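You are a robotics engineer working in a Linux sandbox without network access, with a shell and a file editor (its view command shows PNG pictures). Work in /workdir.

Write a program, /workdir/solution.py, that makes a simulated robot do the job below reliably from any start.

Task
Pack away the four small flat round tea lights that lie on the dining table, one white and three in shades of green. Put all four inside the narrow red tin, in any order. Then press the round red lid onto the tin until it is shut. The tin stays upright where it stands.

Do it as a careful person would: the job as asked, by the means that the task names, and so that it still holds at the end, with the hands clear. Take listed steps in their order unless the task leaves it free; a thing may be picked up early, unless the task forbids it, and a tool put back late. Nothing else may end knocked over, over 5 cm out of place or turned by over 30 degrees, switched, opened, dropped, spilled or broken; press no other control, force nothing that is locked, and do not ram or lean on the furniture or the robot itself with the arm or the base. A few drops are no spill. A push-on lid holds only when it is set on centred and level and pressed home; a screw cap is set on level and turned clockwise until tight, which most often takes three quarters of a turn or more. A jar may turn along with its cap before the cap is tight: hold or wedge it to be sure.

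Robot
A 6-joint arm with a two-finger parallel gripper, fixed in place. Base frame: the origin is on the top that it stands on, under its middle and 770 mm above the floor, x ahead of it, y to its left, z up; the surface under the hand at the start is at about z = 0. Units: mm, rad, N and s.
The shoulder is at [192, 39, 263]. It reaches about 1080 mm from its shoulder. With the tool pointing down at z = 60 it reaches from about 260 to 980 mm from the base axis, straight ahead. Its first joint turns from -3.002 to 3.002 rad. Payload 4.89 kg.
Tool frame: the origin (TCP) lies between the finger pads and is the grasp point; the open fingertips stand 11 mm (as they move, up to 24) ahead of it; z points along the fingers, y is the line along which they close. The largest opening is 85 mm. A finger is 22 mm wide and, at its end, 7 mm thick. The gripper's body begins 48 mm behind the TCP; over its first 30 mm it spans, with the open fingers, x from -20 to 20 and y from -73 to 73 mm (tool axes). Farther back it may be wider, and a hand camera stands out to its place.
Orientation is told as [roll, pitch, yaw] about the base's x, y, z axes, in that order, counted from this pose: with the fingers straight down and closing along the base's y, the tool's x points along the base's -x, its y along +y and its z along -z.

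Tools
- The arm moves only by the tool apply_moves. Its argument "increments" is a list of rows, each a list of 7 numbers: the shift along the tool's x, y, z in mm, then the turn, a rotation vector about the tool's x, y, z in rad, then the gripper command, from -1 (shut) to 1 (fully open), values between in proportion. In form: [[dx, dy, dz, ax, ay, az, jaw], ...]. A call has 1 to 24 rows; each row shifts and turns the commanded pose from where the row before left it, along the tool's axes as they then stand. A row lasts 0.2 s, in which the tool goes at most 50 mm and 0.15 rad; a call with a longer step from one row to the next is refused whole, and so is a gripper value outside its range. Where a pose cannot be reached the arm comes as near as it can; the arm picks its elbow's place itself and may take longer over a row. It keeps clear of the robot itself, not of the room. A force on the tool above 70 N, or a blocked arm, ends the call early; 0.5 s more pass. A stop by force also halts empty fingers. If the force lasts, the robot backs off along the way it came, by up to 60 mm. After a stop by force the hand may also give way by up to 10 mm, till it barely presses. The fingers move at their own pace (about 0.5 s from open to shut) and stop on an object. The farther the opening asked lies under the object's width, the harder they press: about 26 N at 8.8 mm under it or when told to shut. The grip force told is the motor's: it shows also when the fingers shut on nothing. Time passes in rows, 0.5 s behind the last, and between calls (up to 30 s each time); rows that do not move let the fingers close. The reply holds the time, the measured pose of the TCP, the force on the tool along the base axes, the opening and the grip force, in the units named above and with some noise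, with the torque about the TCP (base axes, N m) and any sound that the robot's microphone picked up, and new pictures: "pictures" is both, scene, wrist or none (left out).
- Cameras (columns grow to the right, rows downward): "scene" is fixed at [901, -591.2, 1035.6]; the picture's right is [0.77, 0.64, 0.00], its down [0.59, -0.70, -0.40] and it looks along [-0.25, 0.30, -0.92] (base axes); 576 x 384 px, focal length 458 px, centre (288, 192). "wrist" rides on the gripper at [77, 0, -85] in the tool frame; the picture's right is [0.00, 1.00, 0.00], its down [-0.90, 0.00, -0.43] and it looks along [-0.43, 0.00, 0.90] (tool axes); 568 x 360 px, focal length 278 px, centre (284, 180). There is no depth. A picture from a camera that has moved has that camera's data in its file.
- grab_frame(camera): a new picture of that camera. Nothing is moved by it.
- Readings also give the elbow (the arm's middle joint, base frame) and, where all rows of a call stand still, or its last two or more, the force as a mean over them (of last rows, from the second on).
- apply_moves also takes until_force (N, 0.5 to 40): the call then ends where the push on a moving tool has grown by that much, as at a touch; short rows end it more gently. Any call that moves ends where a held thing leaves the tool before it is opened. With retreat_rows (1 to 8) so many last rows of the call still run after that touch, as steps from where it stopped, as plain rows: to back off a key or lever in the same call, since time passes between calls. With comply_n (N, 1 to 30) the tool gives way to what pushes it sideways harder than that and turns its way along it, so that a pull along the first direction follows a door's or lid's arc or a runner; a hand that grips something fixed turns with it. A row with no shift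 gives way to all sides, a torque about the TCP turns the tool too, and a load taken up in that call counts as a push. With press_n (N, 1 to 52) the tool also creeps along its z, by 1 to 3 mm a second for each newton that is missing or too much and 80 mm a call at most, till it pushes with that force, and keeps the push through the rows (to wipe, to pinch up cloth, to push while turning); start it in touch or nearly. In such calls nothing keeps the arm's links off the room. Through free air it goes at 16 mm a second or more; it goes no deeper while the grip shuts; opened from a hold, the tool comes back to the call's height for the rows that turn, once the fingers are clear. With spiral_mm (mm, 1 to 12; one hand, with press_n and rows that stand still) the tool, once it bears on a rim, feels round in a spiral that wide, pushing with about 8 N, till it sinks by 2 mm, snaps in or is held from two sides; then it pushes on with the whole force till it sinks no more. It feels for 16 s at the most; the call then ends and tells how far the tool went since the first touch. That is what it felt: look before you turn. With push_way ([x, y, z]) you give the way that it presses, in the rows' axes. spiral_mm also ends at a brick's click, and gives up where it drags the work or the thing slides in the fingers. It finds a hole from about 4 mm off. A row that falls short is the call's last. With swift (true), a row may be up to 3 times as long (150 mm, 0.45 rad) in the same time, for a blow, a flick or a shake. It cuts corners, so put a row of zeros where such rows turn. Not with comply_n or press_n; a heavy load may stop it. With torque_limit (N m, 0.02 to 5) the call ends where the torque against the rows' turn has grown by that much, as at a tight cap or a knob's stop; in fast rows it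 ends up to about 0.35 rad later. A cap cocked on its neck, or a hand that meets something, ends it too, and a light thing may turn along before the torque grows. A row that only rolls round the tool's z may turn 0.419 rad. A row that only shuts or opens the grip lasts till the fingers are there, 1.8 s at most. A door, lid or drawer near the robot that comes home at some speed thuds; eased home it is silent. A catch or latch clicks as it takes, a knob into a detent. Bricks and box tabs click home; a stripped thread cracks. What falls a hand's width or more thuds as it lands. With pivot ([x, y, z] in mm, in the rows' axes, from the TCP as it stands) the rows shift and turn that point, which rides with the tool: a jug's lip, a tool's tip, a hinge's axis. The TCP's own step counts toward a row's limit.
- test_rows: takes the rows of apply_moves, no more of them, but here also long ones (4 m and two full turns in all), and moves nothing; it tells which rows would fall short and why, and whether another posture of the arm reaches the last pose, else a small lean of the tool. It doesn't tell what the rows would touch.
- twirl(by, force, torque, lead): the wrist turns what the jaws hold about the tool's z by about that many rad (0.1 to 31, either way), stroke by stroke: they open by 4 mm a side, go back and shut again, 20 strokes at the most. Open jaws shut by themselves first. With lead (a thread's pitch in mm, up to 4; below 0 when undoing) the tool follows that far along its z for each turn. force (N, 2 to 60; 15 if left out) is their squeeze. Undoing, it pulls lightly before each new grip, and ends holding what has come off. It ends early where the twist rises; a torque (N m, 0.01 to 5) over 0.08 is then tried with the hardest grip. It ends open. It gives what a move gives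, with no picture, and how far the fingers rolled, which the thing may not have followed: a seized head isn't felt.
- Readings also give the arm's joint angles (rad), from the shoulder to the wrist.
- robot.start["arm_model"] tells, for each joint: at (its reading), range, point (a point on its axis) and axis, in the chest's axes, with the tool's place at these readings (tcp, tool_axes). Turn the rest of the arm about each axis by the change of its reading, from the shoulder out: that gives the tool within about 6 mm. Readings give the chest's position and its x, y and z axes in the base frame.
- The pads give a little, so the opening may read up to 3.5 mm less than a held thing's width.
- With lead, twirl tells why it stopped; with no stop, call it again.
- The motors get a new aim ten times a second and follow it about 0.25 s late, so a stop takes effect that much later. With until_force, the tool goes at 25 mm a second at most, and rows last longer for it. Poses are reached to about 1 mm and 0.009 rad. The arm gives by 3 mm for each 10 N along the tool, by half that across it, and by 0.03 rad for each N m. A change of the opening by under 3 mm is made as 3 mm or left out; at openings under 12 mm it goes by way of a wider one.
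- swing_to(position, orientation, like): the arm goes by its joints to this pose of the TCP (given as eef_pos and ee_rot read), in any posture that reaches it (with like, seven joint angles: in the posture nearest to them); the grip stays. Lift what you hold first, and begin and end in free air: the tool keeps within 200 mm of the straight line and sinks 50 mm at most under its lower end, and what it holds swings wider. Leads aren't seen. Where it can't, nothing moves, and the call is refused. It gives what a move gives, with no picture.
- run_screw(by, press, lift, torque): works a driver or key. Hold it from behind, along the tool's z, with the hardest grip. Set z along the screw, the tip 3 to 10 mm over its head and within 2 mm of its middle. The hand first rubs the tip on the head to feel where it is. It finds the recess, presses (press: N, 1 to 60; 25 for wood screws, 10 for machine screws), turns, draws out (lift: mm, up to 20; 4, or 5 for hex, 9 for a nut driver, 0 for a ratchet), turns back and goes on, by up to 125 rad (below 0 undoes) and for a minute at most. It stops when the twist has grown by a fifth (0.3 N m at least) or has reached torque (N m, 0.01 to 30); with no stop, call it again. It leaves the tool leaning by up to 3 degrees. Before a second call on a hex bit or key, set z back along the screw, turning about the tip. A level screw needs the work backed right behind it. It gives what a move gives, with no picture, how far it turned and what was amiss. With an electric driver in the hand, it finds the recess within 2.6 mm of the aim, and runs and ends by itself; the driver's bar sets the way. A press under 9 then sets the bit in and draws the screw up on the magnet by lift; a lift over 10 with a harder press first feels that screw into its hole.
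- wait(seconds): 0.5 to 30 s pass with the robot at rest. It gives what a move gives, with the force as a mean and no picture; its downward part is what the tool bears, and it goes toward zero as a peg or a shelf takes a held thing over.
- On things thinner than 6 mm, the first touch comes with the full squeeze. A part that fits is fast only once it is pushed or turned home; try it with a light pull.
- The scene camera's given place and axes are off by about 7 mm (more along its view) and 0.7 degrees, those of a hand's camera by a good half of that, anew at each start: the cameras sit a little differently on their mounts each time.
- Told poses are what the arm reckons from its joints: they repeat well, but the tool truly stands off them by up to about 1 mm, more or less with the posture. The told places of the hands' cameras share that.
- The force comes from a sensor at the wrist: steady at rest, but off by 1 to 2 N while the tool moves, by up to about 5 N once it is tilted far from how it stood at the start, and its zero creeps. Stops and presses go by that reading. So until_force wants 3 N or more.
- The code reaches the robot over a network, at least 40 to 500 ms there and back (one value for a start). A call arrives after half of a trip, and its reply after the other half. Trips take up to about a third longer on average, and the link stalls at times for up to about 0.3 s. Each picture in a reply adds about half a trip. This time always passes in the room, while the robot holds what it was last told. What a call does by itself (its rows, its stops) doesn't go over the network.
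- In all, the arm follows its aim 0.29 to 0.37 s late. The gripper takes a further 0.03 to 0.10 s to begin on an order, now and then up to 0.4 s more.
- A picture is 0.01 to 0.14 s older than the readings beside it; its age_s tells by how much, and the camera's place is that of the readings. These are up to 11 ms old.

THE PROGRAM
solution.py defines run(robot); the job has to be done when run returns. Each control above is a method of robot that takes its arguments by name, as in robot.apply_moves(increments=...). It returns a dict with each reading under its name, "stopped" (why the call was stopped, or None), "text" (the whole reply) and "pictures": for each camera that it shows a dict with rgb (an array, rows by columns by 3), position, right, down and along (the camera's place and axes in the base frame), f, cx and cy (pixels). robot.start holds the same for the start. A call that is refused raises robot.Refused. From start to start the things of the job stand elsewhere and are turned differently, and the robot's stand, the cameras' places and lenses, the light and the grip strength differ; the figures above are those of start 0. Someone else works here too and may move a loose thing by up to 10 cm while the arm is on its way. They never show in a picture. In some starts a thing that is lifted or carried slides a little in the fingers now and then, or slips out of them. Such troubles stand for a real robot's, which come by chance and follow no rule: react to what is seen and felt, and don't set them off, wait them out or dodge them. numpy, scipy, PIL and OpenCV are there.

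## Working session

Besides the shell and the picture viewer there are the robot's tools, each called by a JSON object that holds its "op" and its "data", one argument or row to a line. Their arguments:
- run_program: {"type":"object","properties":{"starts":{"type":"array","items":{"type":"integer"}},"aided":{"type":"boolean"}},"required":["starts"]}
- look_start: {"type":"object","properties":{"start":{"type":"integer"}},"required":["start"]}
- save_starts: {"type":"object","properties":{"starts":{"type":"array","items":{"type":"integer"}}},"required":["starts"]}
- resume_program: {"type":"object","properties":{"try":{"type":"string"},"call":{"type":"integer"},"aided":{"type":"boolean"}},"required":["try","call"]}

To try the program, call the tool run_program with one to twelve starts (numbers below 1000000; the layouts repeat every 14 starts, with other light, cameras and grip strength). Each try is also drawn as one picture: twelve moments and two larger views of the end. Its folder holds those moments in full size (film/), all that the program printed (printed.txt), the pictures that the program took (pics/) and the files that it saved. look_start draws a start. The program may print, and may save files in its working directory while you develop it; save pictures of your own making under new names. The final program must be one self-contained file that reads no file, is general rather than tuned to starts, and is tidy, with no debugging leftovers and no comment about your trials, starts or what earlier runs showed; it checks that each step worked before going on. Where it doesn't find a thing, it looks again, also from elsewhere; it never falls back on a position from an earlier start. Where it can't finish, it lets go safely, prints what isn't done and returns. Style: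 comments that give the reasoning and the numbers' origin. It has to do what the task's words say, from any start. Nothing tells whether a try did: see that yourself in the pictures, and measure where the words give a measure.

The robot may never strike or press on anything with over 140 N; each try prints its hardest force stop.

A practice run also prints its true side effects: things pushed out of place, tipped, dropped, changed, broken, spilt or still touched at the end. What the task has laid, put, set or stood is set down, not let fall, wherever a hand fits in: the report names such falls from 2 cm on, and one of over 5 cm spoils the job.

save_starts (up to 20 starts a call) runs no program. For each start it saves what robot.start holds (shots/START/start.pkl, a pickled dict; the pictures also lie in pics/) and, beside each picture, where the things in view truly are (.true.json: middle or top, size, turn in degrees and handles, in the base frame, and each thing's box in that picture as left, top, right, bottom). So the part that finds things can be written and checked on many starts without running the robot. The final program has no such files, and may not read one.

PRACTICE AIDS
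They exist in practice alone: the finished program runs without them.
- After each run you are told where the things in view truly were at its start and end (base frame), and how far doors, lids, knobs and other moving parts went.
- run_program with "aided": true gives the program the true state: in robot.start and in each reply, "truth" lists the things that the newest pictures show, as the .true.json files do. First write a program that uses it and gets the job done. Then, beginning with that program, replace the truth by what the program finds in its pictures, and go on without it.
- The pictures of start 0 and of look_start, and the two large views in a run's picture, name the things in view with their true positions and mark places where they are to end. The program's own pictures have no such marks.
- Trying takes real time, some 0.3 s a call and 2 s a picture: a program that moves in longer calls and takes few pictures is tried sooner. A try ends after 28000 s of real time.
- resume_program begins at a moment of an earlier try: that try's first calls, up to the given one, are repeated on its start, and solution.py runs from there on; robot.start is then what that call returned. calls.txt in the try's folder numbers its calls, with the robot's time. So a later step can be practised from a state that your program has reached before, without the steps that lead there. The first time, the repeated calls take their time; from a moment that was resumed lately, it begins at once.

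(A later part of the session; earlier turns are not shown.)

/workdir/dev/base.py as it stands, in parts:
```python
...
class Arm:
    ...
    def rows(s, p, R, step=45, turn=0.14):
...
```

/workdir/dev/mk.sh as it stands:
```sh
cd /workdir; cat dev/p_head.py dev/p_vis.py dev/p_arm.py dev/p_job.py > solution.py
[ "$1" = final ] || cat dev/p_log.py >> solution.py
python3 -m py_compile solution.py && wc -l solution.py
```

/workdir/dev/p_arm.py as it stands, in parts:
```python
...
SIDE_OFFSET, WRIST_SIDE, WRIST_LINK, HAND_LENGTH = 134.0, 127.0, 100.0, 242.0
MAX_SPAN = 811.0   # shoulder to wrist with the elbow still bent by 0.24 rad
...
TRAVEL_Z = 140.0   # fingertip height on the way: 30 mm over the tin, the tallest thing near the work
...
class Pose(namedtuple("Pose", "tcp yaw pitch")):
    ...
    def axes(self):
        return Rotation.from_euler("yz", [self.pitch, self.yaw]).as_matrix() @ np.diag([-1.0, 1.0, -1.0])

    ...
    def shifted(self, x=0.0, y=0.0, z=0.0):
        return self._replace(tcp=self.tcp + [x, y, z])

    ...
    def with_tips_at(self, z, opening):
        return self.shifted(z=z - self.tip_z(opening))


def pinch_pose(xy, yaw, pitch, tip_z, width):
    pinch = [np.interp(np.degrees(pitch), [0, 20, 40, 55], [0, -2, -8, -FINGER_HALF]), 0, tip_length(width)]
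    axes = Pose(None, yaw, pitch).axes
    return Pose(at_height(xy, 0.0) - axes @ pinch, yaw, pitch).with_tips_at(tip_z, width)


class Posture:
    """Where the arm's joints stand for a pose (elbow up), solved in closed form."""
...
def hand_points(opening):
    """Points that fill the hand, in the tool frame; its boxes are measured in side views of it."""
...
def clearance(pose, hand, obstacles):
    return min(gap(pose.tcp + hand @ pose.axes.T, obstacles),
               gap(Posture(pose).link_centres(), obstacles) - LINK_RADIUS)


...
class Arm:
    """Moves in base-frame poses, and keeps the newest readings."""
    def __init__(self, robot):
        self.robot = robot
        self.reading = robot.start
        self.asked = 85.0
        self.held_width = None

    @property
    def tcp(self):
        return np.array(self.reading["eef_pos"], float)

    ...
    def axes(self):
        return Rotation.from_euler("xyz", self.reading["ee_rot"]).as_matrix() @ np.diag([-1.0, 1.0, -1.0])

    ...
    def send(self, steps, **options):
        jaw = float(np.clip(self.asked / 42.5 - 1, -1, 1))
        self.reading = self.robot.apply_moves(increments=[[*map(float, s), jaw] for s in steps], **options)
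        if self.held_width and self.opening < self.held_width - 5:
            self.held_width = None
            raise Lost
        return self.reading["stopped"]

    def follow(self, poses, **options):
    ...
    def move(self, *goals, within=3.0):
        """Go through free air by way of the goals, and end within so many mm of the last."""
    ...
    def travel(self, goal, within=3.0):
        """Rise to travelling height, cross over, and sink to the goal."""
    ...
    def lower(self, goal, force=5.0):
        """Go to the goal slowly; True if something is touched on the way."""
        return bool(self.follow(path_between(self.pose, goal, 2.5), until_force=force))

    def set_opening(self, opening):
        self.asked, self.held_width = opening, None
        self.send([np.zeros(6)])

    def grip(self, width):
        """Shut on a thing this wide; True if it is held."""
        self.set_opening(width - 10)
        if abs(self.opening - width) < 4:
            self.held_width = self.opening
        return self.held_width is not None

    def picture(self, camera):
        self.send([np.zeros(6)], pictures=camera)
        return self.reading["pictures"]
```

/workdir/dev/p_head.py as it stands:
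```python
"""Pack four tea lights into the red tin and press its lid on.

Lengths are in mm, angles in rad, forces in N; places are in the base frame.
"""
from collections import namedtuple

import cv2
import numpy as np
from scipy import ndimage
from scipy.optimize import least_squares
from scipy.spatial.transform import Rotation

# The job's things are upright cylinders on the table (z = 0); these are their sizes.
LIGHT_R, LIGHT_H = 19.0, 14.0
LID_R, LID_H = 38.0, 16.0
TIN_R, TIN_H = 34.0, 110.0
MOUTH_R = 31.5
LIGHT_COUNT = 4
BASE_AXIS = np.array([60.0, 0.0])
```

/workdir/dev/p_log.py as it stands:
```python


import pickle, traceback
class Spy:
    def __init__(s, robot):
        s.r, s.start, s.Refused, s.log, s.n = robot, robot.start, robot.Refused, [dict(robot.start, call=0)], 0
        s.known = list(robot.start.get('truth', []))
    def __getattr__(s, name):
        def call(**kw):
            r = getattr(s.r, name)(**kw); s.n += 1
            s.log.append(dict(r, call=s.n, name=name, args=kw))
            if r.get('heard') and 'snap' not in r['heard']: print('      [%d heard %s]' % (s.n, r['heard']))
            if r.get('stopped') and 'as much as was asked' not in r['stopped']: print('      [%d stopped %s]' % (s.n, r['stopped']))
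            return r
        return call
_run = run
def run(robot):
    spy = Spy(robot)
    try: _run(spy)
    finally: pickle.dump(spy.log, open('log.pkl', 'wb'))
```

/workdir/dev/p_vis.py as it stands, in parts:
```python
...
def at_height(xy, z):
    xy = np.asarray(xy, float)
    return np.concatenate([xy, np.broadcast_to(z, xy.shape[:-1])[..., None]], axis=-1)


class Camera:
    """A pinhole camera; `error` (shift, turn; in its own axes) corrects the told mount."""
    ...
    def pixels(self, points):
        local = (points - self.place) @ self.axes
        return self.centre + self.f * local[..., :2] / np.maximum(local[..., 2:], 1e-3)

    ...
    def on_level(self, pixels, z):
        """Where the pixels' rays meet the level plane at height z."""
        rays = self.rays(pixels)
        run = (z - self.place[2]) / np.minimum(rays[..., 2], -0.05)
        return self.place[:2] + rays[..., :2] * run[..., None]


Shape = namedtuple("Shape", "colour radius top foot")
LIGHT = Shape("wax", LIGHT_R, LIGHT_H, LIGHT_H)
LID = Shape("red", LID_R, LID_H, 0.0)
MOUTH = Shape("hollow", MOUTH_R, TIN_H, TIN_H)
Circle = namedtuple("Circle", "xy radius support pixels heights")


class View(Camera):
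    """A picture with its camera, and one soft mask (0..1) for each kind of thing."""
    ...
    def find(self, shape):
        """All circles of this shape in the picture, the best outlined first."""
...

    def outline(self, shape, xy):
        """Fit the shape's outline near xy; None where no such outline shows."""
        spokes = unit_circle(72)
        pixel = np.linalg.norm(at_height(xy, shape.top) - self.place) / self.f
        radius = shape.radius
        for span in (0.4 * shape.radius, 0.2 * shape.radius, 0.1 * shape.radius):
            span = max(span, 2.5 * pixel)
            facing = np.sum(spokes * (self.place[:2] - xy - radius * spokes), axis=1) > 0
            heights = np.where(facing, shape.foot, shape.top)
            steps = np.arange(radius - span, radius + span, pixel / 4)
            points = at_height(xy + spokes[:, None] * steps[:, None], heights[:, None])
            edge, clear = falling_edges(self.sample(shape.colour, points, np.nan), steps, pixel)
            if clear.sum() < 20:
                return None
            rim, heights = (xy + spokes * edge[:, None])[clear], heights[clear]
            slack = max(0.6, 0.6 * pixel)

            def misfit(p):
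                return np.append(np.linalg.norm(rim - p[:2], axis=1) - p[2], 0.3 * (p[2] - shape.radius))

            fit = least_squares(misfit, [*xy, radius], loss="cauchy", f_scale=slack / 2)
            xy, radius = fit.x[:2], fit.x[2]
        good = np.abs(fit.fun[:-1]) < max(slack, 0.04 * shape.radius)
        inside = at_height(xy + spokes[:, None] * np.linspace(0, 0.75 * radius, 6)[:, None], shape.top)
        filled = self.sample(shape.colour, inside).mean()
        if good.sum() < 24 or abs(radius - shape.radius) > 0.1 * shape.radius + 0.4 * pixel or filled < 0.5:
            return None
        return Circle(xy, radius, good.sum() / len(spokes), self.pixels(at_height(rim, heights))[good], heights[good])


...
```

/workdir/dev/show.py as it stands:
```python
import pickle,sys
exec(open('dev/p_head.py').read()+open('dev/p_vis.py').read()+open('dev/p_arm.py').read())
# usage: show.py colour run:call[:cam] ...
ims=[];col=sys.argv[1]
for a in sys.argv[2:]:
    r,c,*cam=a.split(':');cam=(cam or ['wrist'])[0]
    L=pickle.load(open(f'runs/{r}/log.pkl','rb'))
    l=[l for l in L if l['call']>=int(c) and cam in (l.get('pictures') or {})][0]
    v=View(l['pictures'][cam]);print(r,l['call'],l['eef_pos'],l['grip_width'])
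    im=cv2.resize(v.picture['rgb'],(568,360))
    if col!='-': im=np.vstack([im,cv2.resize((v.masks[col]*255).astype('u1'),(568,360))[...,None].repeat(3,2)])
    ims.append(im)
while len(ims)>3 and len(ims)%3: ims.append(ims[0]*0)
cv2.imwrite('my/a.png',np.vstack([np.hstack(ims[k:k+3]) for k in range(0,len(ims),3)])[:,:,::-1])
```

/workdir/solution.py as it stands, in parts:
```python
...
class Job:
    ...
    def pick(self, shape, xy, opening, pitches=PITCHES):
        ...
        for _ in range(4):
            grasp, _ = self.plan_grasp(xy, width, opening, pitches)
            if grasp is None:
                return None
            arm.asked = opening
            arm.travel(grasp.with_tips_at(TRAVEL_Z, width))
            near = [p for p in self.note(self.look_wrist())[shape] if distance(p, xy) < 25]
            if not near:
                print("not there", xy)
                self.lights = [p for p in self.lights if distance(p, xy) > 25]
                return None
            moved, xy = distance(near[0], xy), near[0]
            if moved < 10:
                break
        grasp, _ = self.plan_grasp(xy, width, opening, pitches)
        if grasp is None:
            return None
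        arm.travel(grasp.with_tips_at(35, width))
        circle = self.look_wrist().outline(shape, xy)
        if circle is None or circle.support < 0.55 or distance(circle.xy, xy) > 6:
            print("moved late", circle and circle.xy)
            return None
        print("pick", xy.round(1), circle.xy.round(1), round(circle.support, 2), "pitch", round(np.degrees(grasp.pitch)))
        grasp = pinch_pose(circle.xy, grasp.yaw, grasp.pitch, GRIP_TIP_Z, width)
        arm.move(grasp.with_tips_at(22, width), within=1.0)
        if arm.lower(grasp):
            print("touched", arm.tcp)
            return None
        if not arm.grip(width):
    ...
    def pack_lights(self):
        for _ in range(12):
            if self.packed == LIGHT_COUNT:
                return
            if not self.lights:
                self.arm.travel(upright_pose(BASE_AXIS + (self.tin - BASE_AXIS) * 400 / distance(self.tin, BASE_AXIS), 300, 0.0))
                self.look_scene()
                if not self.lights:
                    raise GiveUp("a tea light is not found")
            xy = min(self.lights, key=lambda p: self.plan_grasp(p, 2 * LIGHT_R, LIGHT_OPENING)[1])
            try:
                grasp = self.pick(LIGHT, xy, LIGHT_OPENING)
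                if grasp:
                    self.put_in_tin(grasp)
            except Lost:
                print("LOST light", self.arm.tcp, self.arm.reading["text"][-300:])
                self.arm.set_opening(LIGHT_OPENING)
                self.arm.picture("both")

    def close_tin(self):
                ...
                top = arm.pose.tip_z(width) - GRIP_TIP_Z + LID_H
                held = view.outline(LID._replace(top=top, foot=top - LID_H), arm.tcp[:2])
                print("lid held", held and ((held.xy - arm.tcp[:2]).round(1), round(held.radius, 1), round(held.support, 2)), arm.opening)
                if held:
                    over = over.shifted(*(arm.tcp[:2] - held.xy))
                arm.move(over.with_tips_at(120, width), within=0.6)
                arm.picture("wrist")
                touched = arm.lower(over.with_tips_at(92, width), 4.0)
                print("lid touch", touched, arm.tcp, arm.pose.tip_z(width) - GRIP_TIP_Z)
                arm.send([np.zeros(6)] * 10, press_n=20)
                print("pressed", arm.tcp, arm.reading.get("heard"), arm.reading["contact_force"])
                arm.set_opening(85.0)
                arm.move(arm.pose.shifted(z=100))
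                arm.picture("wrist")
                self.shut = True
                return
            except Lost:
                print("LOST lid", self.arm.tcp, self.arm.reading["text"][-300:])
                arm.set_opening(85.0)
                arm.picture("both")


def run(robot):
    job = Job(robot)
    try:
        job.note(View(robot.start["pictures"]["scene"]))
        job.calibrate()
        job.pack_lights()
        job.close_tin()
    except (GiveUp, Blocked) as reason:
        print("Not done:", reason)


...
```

View /workdir/my/a.png

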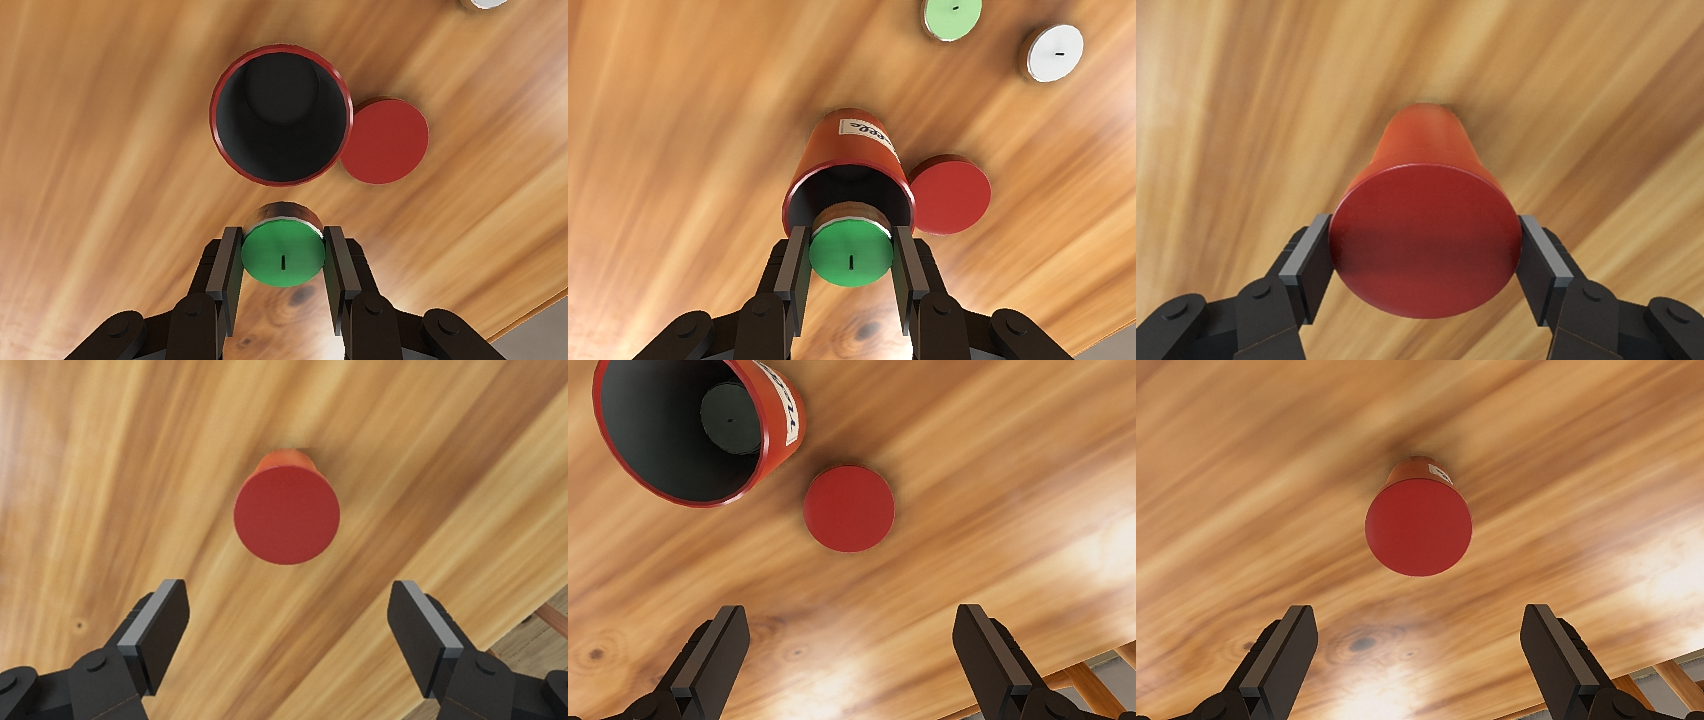

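```bash
cd /workdir && cp dev/p_job.py dev/p_job_old.py && python3 - <<'E'
import re
p='dev/p_vis.py';s=open(p).read()
s=s.replace('''MOUTH = Shape("hollow", MOUTH_R, TIN_H, TIN_H)
''','''MOUTH = Shape("hollow", MOUTH_R, TIN_H, TIN_H)
LID_ON_TIN = Shape("red", LID_R, SHUT_TOP, SHUT_TOP - LID_H)
''')
s=s.replace('def outline(self, shape, xy):','def outline(self, shape, xy, least_fill=0.5):').replace('or filled < 0.5:','or filled < least_fill:')
open(p,'w').write(s)
p='dev/p_head.py';s=open(p).read()
s=s.replace('MOUTH_R = 31.5\n','MOUTH_R = 31.5\nSHUT_TOP = 113.0\n')
open(p,'w').write(s)
p='dev/p_arm.py';s=open(p).read()
s=s.replace('''        if self.held_width and self.opening < self.held_width - 5:
            self.held_width = None
            raise Lost
        return self.reading["stopped"]
''','''        stopped = self.reading["stopped"]
        self.snapped |= "snap" in (self.reading.get("heard") or "")
        if self.held_width and (self.opening < self.held_width - 5 or "left the tool" in (stopped or "")):
            self.held_width = None
            raise Lost
        return stopped
''')
s=s.replace('''        self.held_width = None

    @property
    def tcp''','''        self.held_width = None
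        self.snapped = False

    @property
    def tcp''')
s=s.replace('''    def set_opening(self, opening):''','''    def press(self, force, rows, **options):
        """Push straight down with this force for so many rows."""
        down = self.axes.T @ [0.0, 0.0, -1.0]
        self.send([np.zeros(6)] * rows, press_n=force, push_way=down.tolist(), **options)

    def set_opening(self, opening):''')
open(p,'w').write(s)
E
cat > dev/p_job.py <<'E'


# ---------------------------------------------------------------- the job

SURE = 0.8
SAME_PLACE = 25.0
GRIP_TIP_Z = 2.5
LOW_LOOK_Z = 35.0
STAND_OFF = 78.0
OPENINGS = {LIGHT: 56.0, LID: 85.0}
NAMES = {LIGHT: "a tea light", LID: "the lid", MOUTH: "the tin"}
YAWS = np.radians(np.arange(0, 360, 5))
PITCHES = np.radians(np.arange(0, 60, 5))


class GiveUp(Exception):
    """The job can't be finished."""


def distance(a, b):
    return float(np.linalg.norm(np.subtract(a, b)))


def backed_off(pose, by):
    """The pose moved away from its camera's side, so that the camera sees what the fingers hid."""
    return pose.shifted(by * np.cos(pose.yaw), by * np.sin(pose.yaw))


def viewpoint(xy, tip_z, roll, back=0.0):
    out = xy - BASE_AXIS
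    yaw = np.arctan2(out[1], out[0]) - np.arcsin(SIDE_OFFSET / np.linalg.norm(out)) - roll
    pose = backed_off(pinch_pose(xy, yaw, 0.0, tip_z, 85.0), back)
    while Posture(pose).span > MAX_SPAN:
        pose = pose.shifted(*(-5 * out / np.linalg.norm(out)))
    return pose


def fit_mount(sightings):
    def misfit(p):
        rims = [Camera(picture, p[:6]).on_level(c.pixels, c.heights) for picture, c in sightings]
        off = np.linalg.norm(np.concatenate(rims) - p[6:8], axis=1) - p[8]
        return np.concatenate([off, p[:3] / 4.0, p[3:6] / 0.007, [(p[8] - MOUTH_R) / 0.7]])

    fit = least_squares(misfit, [*np.zeros(6), *sightings[0][1].xy, MOUTH_R], x_scale=[1, 1, 1, .005, .005, .005, 1, 1, 1])
    return fit.x[:6], fit.x[6:8], np.sqrt(np.mean(fit.fun[:-7] ** 2))


class Job:
    def __init__(self, robot):
        self.arm = Arm(robot)
        self.first_view = View(robot.start["pictures"]["scene"])
        self.mount = np.zeros(6)
        self.scene_shift = np.zeros(2)
        self.places = {MOUTH: [], LID: [], LIGHT: []}
        self.grasp = None
        self.packed = 0
        self.slipped_by_tin = 0
        self.shut = False

    @property
    def tin(self):
        return self.places[MOUTH][0]

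    # ---- knowing where things are

    def note(self, view, rough=False):
        seen = {}
        for shape, known in self.places.items():
            seen[shape] = [c.xy + rough * self.scene_shift for c in view.find(shape) if c.support >= SURE]
            if shape is LIGHT and self.places[MOUTH]:
                seen[shape] = [xy for xy in seen[shape] if not self.seen_through_mouth(view, xy)]
            for xy in seen[shape][:LIGHT_COUNT if shape is LIGHT else 1]:
                others = [old for old in known if distance(old, xy) > SAME_PLACE]
                if not rough or len(others) == len(known):
                    known[:] = [*others, xy] if shape is LIGHT else [xy]
        return seen

    def seen_through_mouth(self, view, xy):
        return distance(view.on_level(view.pixels(at_height(xy, LIGHT_H)), TIN_H), self.tin) < MOUTH_R

    def forget(self, shape, xy):
        self.places[shape] = [old for old in self.places[shape] if distance(old, xy) > SAME_PLACE]

    def wrist_view(self):
        return View(self.arm.picture("wrist")["wrist"], self.mount)

    def look_round(self):
        pictures = self.arm.picture("both")
        self.note(View(pictures["scene"]), rough=True)
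        self.note(View(pictures["wrist"], self.mount))

    def search(self, shape, stations=None):
        """Look from one station after another till such a thing is known; True if it is."""
        middle = self.tin if self.places[MOUTH] else self.first_view.on_level(self.first_view.centre, 0.0)
        bearing = np.arctan2(*(middle - BASE_AXIS)[::-1])
        for reach, swing, roll in SEARCH_STATIONS[:stations]:
            if self.places[shape]:
                break
            xy = BASE_AXIS + reach * np.array([np.cos(bearing + swing), np.sin(bearing + swing)])
            self.arm.travel(viewpoint(xy, 300.0, roll))
            self.look_round()
            print("search", NAMES[shape], reach, swing, len(self.places[shape]))
        return bool(self.places[shape])

    def locate(self, shape):
        if not self.search(shape):
            raise GiveUp(f"{NAMES[shape]} is nowhere to be seen")
        return self.places[shape][0]

    def sight_mouth(self):
        view = self.wrist_view()
        mouths = [c for c in view.find(MOUTH) if c.support > 0.6]
        self.places[MOUTH] = [c.xy for c in mouths[:1]]
        return (view.picture, mouths[0]) if mouths else None

    def calibrate(self):
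        self.note(self.first_view, rough=True)
        first_tin = list(self.places[MOUTH])
        for _ in range(4):
            tin, sightings = self.locate(MOUTH), []
            for tip_z, roll, back in ((200, 0.0, 0), (140, -1.6, 0), (140, 0.0, -10), (140, 1.6, 0), (170, 2.7, 45)):
                self.arm.travel(viewpoint(tin, tip_z, roll, back))
                sighting = self.sight_mouth()
                if sighting:
                    tin = self.tin
                    sightings.append(sighting)
            if len(sightings) >= 4:
                mount, tin, misfit = fit_mount(sightings)
                if misfit < 0.6:
                    break
            print("calibration repeated", len(sightings), tin)
        else:
            raise GiveUp("the views of the tin don't agree")
        self.mount = mount
        if first_tin and distance(tin, first_tin[0]) < 45:
            self.scene_shift = tin - first_tin[0]
        self.places = {MOUTH: [tin], LID: [], LIGHT: []}
        self.note(self.first_view, rough=True)
        self.places[MOUTH] = [tin]

    # ---- taking and setting down

    def plan_grasp(self, shape, xy):
        """The best clear grasp and its cost; (None, inf) if there is none."""
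        width, opening = 2 * shape.radius, OPENINGS[shape]
        hand = hand_points(opening)
        obstacles = np.array([[*place, TIN_R if other is MOUTH else other.radius, other.top]
                              for other, known in self.places.items() for place in known
                              if other is not shape or distance(place, xy) > SAME_PLACE])
        roll_now = Posture(self.arm.pose).roll
        best, least = None, np.inf
        for pitch in PITCHES:
            if np.degrees(pitch) > least or not self.plan_over_tin(pitch, width):
                continue
            for yaw in YAWS:
                pose = pinch_pose(xy, yaw, pitch, GRIP_TIP_Z, width)
                posture = Posture(pose)
                cost = np.degrees(pitch) + abs(posture.roll - roll_now)
                if cost < least and posture.reachable and Posture(pose.with_tips_at(TRAVEL_Z, opening)).reachable:
                    room = clearance(pose, hand, obstacles)
                    cost += 3 * max(0, 12 - room) + 0.3 * max(0, 30 - room)
                    if room > 2 and cost < least:
                        best, least = pose, cost
        return best, least

    def hover_over(self, shape, xy):
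        """Look at the thing from above, and follow it if it lies elsewhere. Returns its place or None."""
        for _ in range(3):
            grasp, _ = self.plan_grasp(shape, xy)
            self.arm.travel(grasp.with_tips_at(TRAVEL_Z, 2 * shape.radius) if grasp else viewpoint(xy, 200.0, 0.0))
            self.forget(shape, xy)
            near = [place for place in self.note(self.wrist_view())[shape] if distance(place, xy) < SAME_PLACE]
            if not near:
                print("not there", NAMES[shape], xy.round())
                return None
            moved, xy = distance(near[0], xy), near[0]
            if moved < 10:
                break
        return xy

    def pick(self, shape, xy):
        """Take the thing last seen at xy; True if it is held."""
        arm, width = self.arm, 2 * shape.radius
        arm.asked = OPENINGS[shape]
        xy = self.hover_over(shape, xy)
        if xy is None:
            return False
        grasp, _ = self.plan_grasp(shape, xy)
        if grasp is None:
            print("no grasp", xy.round())
            return False
        arm.travel(grasp.with_tips_at(LOW_LOOK_Z, width))
        circle = self.wrist_view().outline(shape, xy)
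        if circle is None or circle.support < 0.55 or distance(circle.xy, xy) > 6:
            print("moved late", NAMES[shape], xy.round(), circle and circle.xy)
            return False
        self.grasp = pinch_pose(circle.xy, grasp.yaw, grasp.pitch, GRIP_TIP_Z, width)
        arm.move(self.grasp.with_tips_at(LOW_LOOK_Z - 4, width), within=1.0)
        if arm.lower(self.grasp) or not arm.grip(width):
            print("touched or missed", arm.tcp, arm.opening)
            arm.set_opening(OPENINGS[shape])
            return False
        self.forget(shape, xy)
        return True

    def let_go(self):
        """Set a held thing down where it was taken from, and lift the hand clear."""
        arm = self.arm
        if arm.held_width:
            try:
                arm.travel(self.grasp.shifted(z=LOW_LOOK_Z))
                arm.lower(self.grasp.shifted(z=-1))
            except Lost:
                pass
            arm.set_opening(min(arm.opening + 15, 85.0))
        arm.move(arm.pose.with_tips_at(max(200.0, arm.pose.tip_z(arm.opening)), arm.opening))

    # ---- at the tin

    def plan_over_tin(self, pitch, width):
        roll_now = Posture(self.arm.pose).roll
        poses = [pinch_pose(self.tin, yaw, pitch, TRAVEL_Z, width) for yaw in YAWS]
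        for over in sorted(poses, key=lambda pose: abs(Posture(pose).roll - roll_now)):
            if all(Posture(pose).reachable for pose in (over, backed_off(over, STAND_OFF), over.shifted(z=8))):
                return over
        return None

    def approach_tin(self, pitch, width):
        """Measure the tin from beside it, and return the pose that has the held thing over its middle."""
        for _ in range(4):
            tin = self.locate(MOUTH)
            over = self.plan_over_tin(pitch, width)
            if over is None:
                raise GiveUp("the tin is out of reach")
            self.arm.travel(backed_off(over, STAND_OFF))
            if self.sight_mouth() and distance(self.tin, tin) < 10:
                return over.shifted(*(self.tin - tin))
            print("tin moved", tin, self.places[MOUTH])
        raise GiveUp("the tin's mouth can't be made out")

    def put_in_tin(self):
        arm, width = self.arm, 2 * LIGHT_R
        for _ in range(3):
            over = self.approach_tin(self.grasp.pitch, width)
            arm.move(over.with_tips_at(128, width), within=1.5)
            touched = arm.lower(over.with_tips_at(TIN_H + 1.5, width))
            mouth = self.wrist_view().outline(MOUTH, self.tin, least_fill=0.0)
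            if not touched and mouth and distance(mouth.xy, self.tin) < 5:
                arm.set_opening(arm.opening + 6)
                self.packed += 1
                return
            print("release refused", touched, mouth and (mouth.xy - self.tin, mouth.support))
        raise GiveUp("a tea light won't go into the tin")

    def pack_lights(self):
        for _ in range(20):
            if not self.search(LIGHT, stations=None if self.packed < LIGHT_COUNT else 1):
                break
            xy = min(self.places[LIGHT], key=lambda place: self.plan_grasp(LIGHT, place)[1])
            try:
                if self.pick(LIGHT, xy):
                    self.put_in_tin()
            except Lost:
                print("LOST light", self.arm.tcp, "from", xy.round(), "tin", self.tin.round())
                self.slipped_by_tin += distance(self.arm.tcp[:2], self.tin) < 150
                self.let_go()
                self.look_round()
        else:
            raise GiveUp("a tea light can't be taken")
        if self.packed + self.slipped_by_tin < LIGHT_COUNT:
            raise GiveUp("a tea light is nowhere to be seen")
        self.packed = LIGHT_COUNT

    def seat_lid(self):
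        arm, width = self.arm, 2 * LID_R
        for attempt in range(3):
            over = self.approach_tin(self.grasp.pitch, width)
            arm.move(over.with_tips_at(126, width), within=0.6)
            if not arm.lower(over.with_tips_at(94, width), force=4.0):
                continue
            print("lid touch", round(arm.pose.tip_z(width), 1), end=" ")
            if attempt and arm.pose.tip_z(width) > TIN_H:
                arm.press(10, 10, spiral_mm=4)
            if arm.pose.tip_z(width) <= TIN_H:
                arm.set_opening(85.0)
                return True
        return False

    def press_lid(self):
        arm = self.arm
        arm.move(arm.pose.with_tips_at(TRAVEL_Z, 0.0))
        for force in (25, 40):
            over = self.plan_over_tin(0.0, 0.0) or arm.pose
            arm.set_opening(0.0)
            arm.travel(over.with_tips_at(SHUT_TOP + 18, 0.0), within=1.5)
            if not arm.lower(over.with_tips_at(SHUT_TOP - 6, 0.0), force=4.0):
                return False
            top = arm.pose.tip_z(0.0)
            arm.press(force, 10)
            print("top", round(top, 1), "pressed", round(arm.pose.tip_z(0.0), 1), arm.snapped)
            if arm.snapped:
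                return True
        return False

    def close_tin(self):
        for _ in range(8):
            try:
                if self.pick(LID, self.locate(LID)):
                    if self.seat_lid():
                        break
                    self.let_go()
            except Lost:
                print("LOST lid", self.arm.tcp, "tin", self.tin.round())
                self.let_go()
                self.look_round()
        else:
            raise GiveUp("the lid won't go on")
        self.shut = self.press_lid()
        self.let_go()


SEARCH_STATIONS = ((400, 0.0, 0.0), (680, 0.0, 0.0), (680, 0.4, 0.0), (830, 0.25, 1.6), (830, 0.0, 2.8),
                   (830, -0.25, -1.6), (680, -0.4, 0.0))


def run(robot):
    job = Job(robot)
    try:
        job.calibrate()
        job.pack_lights()
        job.close_tin()
    except (GiveUp, Blocked, robot.Refused) as reason:
        print("Not done:", reason)
        job.let_go()
E
python3 - <<'E'
p='/workdir/dev/p_log.py';s=open(p).read()
s=s.replace("""            if r.get('heard') and 'snap' not in r['heard']: print('      [%d heard %s]' % (s.n, r['heard']))\n""","")
s=s.replace("r['stopped']))","r['stopped'][:60]))")
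open(p,'w').write(s)
E
sh dev/mk.sh
```

```text
749 solution.py
```

{"op": "run_program", "data": {
  "starts": [11,12,13,14,15,16,17,18,19,20,21,22],
  "aided": true
}}

```text
start 11: the program ran to its end; ended at 161 s after 92 calls; force stops 0; side effects: none; picture: runs/011_start11/film.png
truly, at the start (base frame, mm): tea light middle [85.0, 791.0, 7.0], turned 79.0 degrees; storage tin middle [223.0, 692.0, 55.0], turned -174.0 degrees; tea light middle [311.0, 884.0, 7.0], turned 32.0 degrees; tea light middle [157.0, 584.0, 7.0], turned -64.0 degrees; tea light middle [389.0, 672.0, 7.0], turned -45.0 degrees; storage tin lid middle [311.0, 566.0, 8.0], turned -45.0 degrees
truly, at the end (base frame, mm): storage tin middle [223.0, 693.0, 55.0], turned -174.0 degrees; storage tin lid middle [223.0, 693.0, 105.0], turned -35.0 degrees; salt dish middle [502.0, 926.0, 14.0], turned -45.0 degrees
moved late a tea light [ 85. 791.] None
not there a tea light [ 85. 791.]
search a tea light 400 0.0 0
lid touch 100.7 top 113.4 pressed 111.8 True

start 12: the program ran to its end; ended at 129 s after 136 calls; force stops 0; side effects: none; picture: runs/011_start12/film.png
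truly, at the start (base frame, mm): tea light middle [370.0, -607.0, 7.0], turned 19.0 degrees; storage tin middle [320.0, -514.0, 55.0], turned -117.0 degrees; tea light middle [442.0, -952.0, 7.0], turned -97.0 degrees; tea light middle [368.0, -972.0, 7.0], turned 174.0 degrees; tea light middle [200.0, -850.0, 7.0], turned 180.0 degrees
truly, at the end (base frame, mm): tea light middle [370.0, -607.0, 7.0], turned 19.0 degrees; storage tin middle [320.0, -514.0, 55.0], turned -117.0 degrees; tea light middle [442.0, -952.0, 7.0], turned -97.0 degrees; tea light middle [368.0, -972.0, 7.0], turned 174.0 degrees; tea light middle [200.0, -850.0, 7.0], turned 180.0 degrees
calibration repeated 0 [ 327.7557385  -512.79950858]
search the tin 400 0.0 1
calibration repeated 0 [ 327.77450285 -512.88152559]
search the tin 400 0.0 1
calibration repeated 0 [ 327.77668187 -512.83935832]
search the tin 400 0.0 1
calibration repeated 0 [ 327.7847286  -512.84238627]
Not done: the views of the tin don't agree

start 13: the program ran to its end; ended at 203 s after 95 calls; force stops 0; side effects: none; picture: runs/011_start13/film.png
truly, at the start (base frame, mm): tea light middle [200.0, 596.0, 7.0], turned -86.0 degrees; storage tin middle [219.0, 861.0, 55.0], turned 116.0 degrees; tea light middle [327.0, 851.0, 7.0], turned 115.0 degrees; tea light middle [360.0, 937.0, 7.0], turned 111.0 degrees; tea light middle [460.0, 742.0, 7.0], turned -45.0 degrees; storage tin lid middle [382.0, 636.0, 8.0], turned -45.0 degrees
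truly, at the end (base frame, mm): storage tin middle [220.0, 862.0, 55.0], turned 116.0 degrees; storage tin lid middle [220.0, 862.0, 105.0], turned -86.0 degrees; salt dish middle [573.0, 997.0, 14.0], turned -45.0 degrees
tin moved [220.11898709 860.78317466] []
search the tin 400 0.0 1
tin moved [220.04972342 861.12586667] []
search the tin 400 0.0 1
search a tea light 400 0.0 0
lid touch 100.6 top 113.7 pressed 111.7 True

start 14: the program ran to its end; ended at 183 s after 87 calls; force stops 0; side effects: none; picture: runs/011_start14/film.png
truly, at the start (base frame, mm): tea light middle [1045.0, -301.0, 7.0], turned 15.0 degrees; storage tin middle [820.0, -187.0, 55.0], turned 104.0 degrees; tea light middle [763.0, -276.0, 7.0], turned 157.0 degrees; tea light middle [734.0, -345.0, 7.0], turned 91.0 degrees; tea light middle [813.0, -530.0, 7.0], turned -135.0 degrees; lid middle [297.0, 297.0, 98.0], turned -37.0 degrees; ink pad middle [283.0, 141.0, 6.0], turned -45.0 degrees; teaspoon middle [424.0, 226.0, 4.0], turned -45.0 degrees
truly, at the end (base frame, mm): storage tin middle [822.0, -186.0, 55.0], turned 104.0 degrees; storage tin lid middle [822.0, -186.0, 105.0], turned -113.0 degrees
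search a tea light 400 0.0 0
lid touch 101.5 top 113.5 pressed 111.9 True

start 15: the program ran to its end; ended at 159 s after 86 calls; force stops 0; side effects: none; picture: runs/011_start15/film.png
truly, at the start (base frame, mm): tea light middle [1015.0, 390.0, 7.0], turned 141.0 degrees; storage tin middle [836.0, 339.0, 55.0], turned -90.0 degrees; tea light middle [712.0, 430.0, 7.0], turned 117.0 degrees; tea light middle [845.0, 452.0, 7.0], turned 111.0 degrees; tea light middle [950.0, 200.0, 7.0], turned -90.0 degrees
truly, at the end (base frame, mm): storage tin middle [837.0, 339.0, 55.0], turned -91.0 degrees; storage tin lid middle [837.0, 339.0, 105.0], turned -116.0 degrees; salt dish middle [1210.0, 300.0, 14.0], turned -90.0 degrees
search a tea light 400 0.0 0
lid touch 100.8 top 115.0 pressed 113.3 True

start 16: the program ran to its end; ended at 158 s after 91 calls; force stops 0; side effects: none; picture: runs/011_start16/film.png
truly, at the start (base frame, mm): tea light middle [100.0, 573.0, 7.0], turned -166.0 degrees; storage tin middle [179.0, 698.0, 55.0], turned 162.0 degrees; tea light middle [291.0, 913.0, 7.0], turned -44.0 degrees; tea light middle [298.0, 814.0, 7.0], turned 134.0 degrees; tea light middle [389.0, 672.0, 7.0], turned -45.0 degrees; storage tin lid middle [311.0, 566.0, 8.0], turned -45.0 degrees
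truly, at the end (base frame, mm): storage tin middle [180.0, 700.0, 55.0], turned 162.0 degrees; storage tin lid middle [180.0, 700.0, 105.0], turned -30.0 degrees; salt dish middle [502.0, 926.0, 14.0], turned -45.0 degrees
moved late a tea light [299. 813.] None
not there a tea light [299. 813.]
search a tea light 400 0.0 0
lid touch 100.8 top 113.6 pressed 111.6 True

start 17: the program ran to its end; ended at 154 s after 84 calls; force stops 0; side effects: none; picture: runs/011_start17/film.png
truly, at the start (base frame, mm): tea light middle [128.0, 853.0, 7.0], turned -78.0 degrees; storage tin middle [190.0, 689.0, 55.0], turned -139.0 degrees; tea light middle [214.0, 807.0, 7.0], turned 163.0 degrees; tea light middle [354.0, 884.0, 7.0], turned 150.0 degrees; tea light middle [389.0, 672.0, 7.0], turned -45.0 degrees
truly, at the end (base frame, mm): storage tin middle [190.0, 689.0, 55.0], turned -139.0 degrees; storage tin lid middle [190.0, 689.0, 105.0], turned -31.0 degrees; salt dish middle [502.0, 926.0, 14.0], turned -45.0 degrees
search a tea light 400 0.0 0
lid touch 100.3 top 113.7 pressed 112.1 True

start 18: the program ran to its end; ended at 164 s after 86 calls; force stops 0; side effects: none; picture: runs/011_start18/film.png
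truly, at the start (base frame, mm): tea light middle [758.0, -35.0, 7.0], turned -145.0 degrees; storage tin middle [796.0, -331.0, 55.0], turned -118.0 degrees; tea light middle [1000.0, -239.0, 7.0], turned -46.0 degrees; tea light middle [979.0, -418.0, 7.0], turned 159.0 degrees; tea light middle [743.0, -459.0, 7.0], turned -135.0 degrees; teaspoon middle [353.0, 297.0, 4.0], turned -45.0 degrees; cocoa mug middle [400.0, 371.0, 43.0], turned -135.0 degrees
truly, at the end (base frame, mm): storage tin middle [797.0, -331.0, 55.0], turned -118.0 degrees; storage tin lid middle [797.0, -331.0, 105.0], turned -119.0 degrees; salt dish middle [997.0, -573.0, 14.0], turned -135.0 degrees
search a tea light 400 0.0 0
lid touch 100.7 top 113.6 pressed 111.7 True

start 19: the program ran to its end; ended at 209 s after 99 calls; force stops 0; side effects: none; picture: runs/011_start19/film.png
truly, at the start (base frame, mm): tea light middle [297.0, -512.0, 7.0], turned -81.0 degrees; storage tin middle [435.0, -500.0, 55.0], turned -143.0 degrees; tea light middle [512.0, -632.0, 7.0], turned 55.0 degrees; tea light middle [402.0, -879.0, 7.0], turned -153.0 degrees; tea light middle [200.0, -750.0, 7.0], turned 180.0 degrees
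truly, at the end (base frame, mm): storage tin middle [436.0, -501.0, 55.0], turned -143.0 degrees; storage tin lid middle [436.0, -501.0, 106.0], turned -161.0 degrees
      [31 stopped stopped in row 10: the held thing left the tool; the command]
LOST light [ 305.9 -615.3  163.5] from [ 198. -748.] tin [ 435. -499.]
moved late a tea light [ 512. -632.] None
not there a tea light [ 512. -632.]
search a tea light 400 0.0 0
lid touch 101.3 top 113.7 pressed 113.0 True

start 20: the program ran to its end; ended at 144 s after 85 calls; force stops 0; side effects: none; picture: runs/011_start20/film.png
truly, at the start (base frame, mm): tea light middle [886.0, 423.0, 7.0], turned 19.0 degrees; storage tin middle [751.0, 399.0, 55.0], turned -151.0 degrees; tea light middle [826.0, 514.0, 7.0], turned 49.0 degrees; tea light middle [951.0, 408.0, 7.0], turned -78.0 degrees; tea light middle [850.0, 200.0, 7.0], turned -90.0 degrees
truly, at the end (base frame, mm): storage tin middle [752.0, 399.0, 55.0], turned -151.0 degrees; storage tin lid middle [752.0, 399.0, 105.0], turned -75.0 degrees; salt dish middle [1110.0, 300.0, 14.0], turned -90.0 degrees
search a tea light 400 0.0 0
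lid touch 100.5 top 113.1 pressed 111.3 True

start 21: the program ran to its end; ended at 226 s after 104 calls; force stops 0; side effects: none; picture: runs/011_start21/film.png
truly, at the start (base frame, mm): tea light middle [186.0, 581.0, 7.0], turned 101.0 degrees; storage tin middle [205.0, 764.0, 55.0], turned 81.0 degrees; tea light middle [214.0, 903.0, 7.0], turned -95.0 degrees; tea light middle [374.0, 812.0, 7.0], turned -9.0 degrees; tea light middle [389.0, 672.0, 7.0], turned -45.0 degrees
truly, at the end (base frame, mm): storage tin middle [205.0, 764.0, 55.0], turned 81.0 degrees; tea light middle [205.0, 764.0, 53.0], turned -95.0 degrees; storage tin lid middle [310.0, 566.0, 8.0], turned -45.0 degrees
moved late a tea light [389. 671.] None
not there a tea light [389. 671.]
tin moved [205.71351451 763.4670737 ] []
search the tin 400 0.0 1
tin moved [205.27995052 763.4353595 ] []
search the tin 400 0.0 1
search a tea light 400 0.0 0
tin moved [205.84378567 763.38659945] []
search the tin 400 0.0 1
tin moved [205.73177943 763.72612388] []
search the tin 400 0.0 1
tin moved [205.73160277 763.70404751] []
search the tin 400 0.0 1
tin moved [205.74943343 763.71683712] []
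Not done: the tin's mouth can't be made out

start 22: the program crashed; ended at 58 s after 25 calls; force stops 0; side effects: none; picture: runs/011_start22/film.png
truly, at the start (base frame, mm): tea light middle [830.0, 461.0, 7.0], turned 32.0 degrees; storage tin middle [906.0, 226.0, 55.0], turned 85.0 degrees; tea light middle [1092.0, 207.0, 7.0], turned -5.0 degrees; tea light middle [1028.0, 228.0, 7.0], turned -122.0 degrees; tea light middle [1050.0, 150.0, 7.0], turned -90.0 degrees
truly, at the end (base frame, mm): tea light middle [694.0, 137.0, 7.0], turned -173.0 degrees; storage tin middle [906.0, 226.0, 55.0], turned 85.0 degrees; tea light middle [1092.0, 207.0, 7.0], turned -5.0 degrees; tea light middle [1028.0, 228.0, 7.0], turned -122.0 degrees; tea light middle [1050.0, 150.0, 7.0], turned -90.0 degrees; storage tin lid middle [920.0, 130.0, 8.0], turned -90.0 degrees
tin moved [905.42062057 226.66763798] []
search the tin 400 0.0 1
tin moved [905.36173434 226.5819938 ] []
      [25 stopped stopped in row 8: the held thing left the tool; the commande]
Traceback (most recent call last):
  File "solution.py", line 658, in pack_lights
    self.put_in_tin()
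    ~~~~~~~~~~~~~~~^^
  File "solution.py", line 640, in put_in_tin
    over = self.approach_tin(self.grasp.pitch, width)
  File "solution.py", line 627, in approach_tin
    tin = self.locate(MOUTH)
  File "solution.py", line 502, in locate
    if not self.search(shape):
           ~~~~~~~~~~~^^^^^^^
  File "solution.py", line 496, in search
    self.arm.travel(viewpoint(xy, 300.0, roll))
    ~~~~~~~~~~~~~~~^^^^^^^^^^^^^^^^^^^^^^^^^^^^
  File "solution.py", line 372, in travel
    self.move(*stages, within=within)
    ~~~~~~~~~^^^^^^^^^^^^^^^^^^^^^^^^
  File "solution.py", line 357, in move
    stopped = self.follow(poses)
  File "solution.py", line 345, in follow
    stopped = self.send(steps, **options)
  File "solution.py", line 331, in send
    raise Lost
<run_path>.Lost

During handling of the above exception, another exception occurred:

Traceback (most recent call last):
  File "solution.py", line 748, in run
    try: _run(spy)
         ~~~~^^^^^
  File "solution.py", line 726, in run
    job.pack_lights()
    ~~~~~~~~~~~~~~~^^
  File "solution.py", line 660, in pack_lights
    print("LOST light", self.arm.tcp, "from", xy.round(), "tin", self.tin.round())
                                                                 ^^^^^^^^
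  File "solution.py", line 458, in tin
    return self.places[MOUTH][0]
           ~~~~~~~~~~~~~~~~~~^^^
IndexError: list index out of range
```

```bash
cd /workdir && cat > dev/t_mouthfail.py <<'E'
import pickle,sys,glob
exec(open('dev/p_head.py').read()+open('dev/p_vis.py').read()+open('dev/p_arm.py').read())
for d in sys.argv[1:]:
    L=pickle.load(open('runs/'+d+'/log.pkl','rb'))
    tin=[t for l in L for t in l.get('truth',[]) if t['name']=='storage tin'][0]['centre']
    o=[]
    for l in L:
        if 'wrist' not in (l.get('pictures') or {}): continue
        dd=np.linalg.norm(np.array(l['eef_pos'][:2])-tin[:2])
        if dd<100 and l['eef_pos'][2]>145:
            m=View(l['pictures']['wrist']).find(MOUTH)
            o.append('%d:%s'%(l['call'],'%.2f'%m[0].support if m else '-'))
    print(d,' '.join(o))
E
python3 dev/t_mouthfail.py 011_start12 011_start13 011_start21 011_start22; python3 dev/show.py hollow 011_start12:2 011_start21:95 011_start22:19
```

```text
011_start12 
011_start13 3:0.99 5:0.99 7:0.97 9:1.00 11:1.00 20:0.60 33:0.58 38:0.62 51:0.60 56:0.62 69:1.00 84:0.62
011_start21 2:0.99 4:0.99 6:0.97 8:1.00 10:0.96 25:0.54 29:0.62 42:0.62 55:0.60 59:0.61 72:0.58 87:0.60 91:0.60 96:0.60 100:0.60
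011_start22 2:0.94 4:1.00 6:0.96 8:1.00 10:1.00 19:0.60 24:0.61
011_start12 5 [-278.7, -724.1, 431.1] 85.2
011_start21 96 [232.8, 837.3, 154.7] 75.2
011_start22 19 [841.7, 182.1, 163.0] 36.7
```

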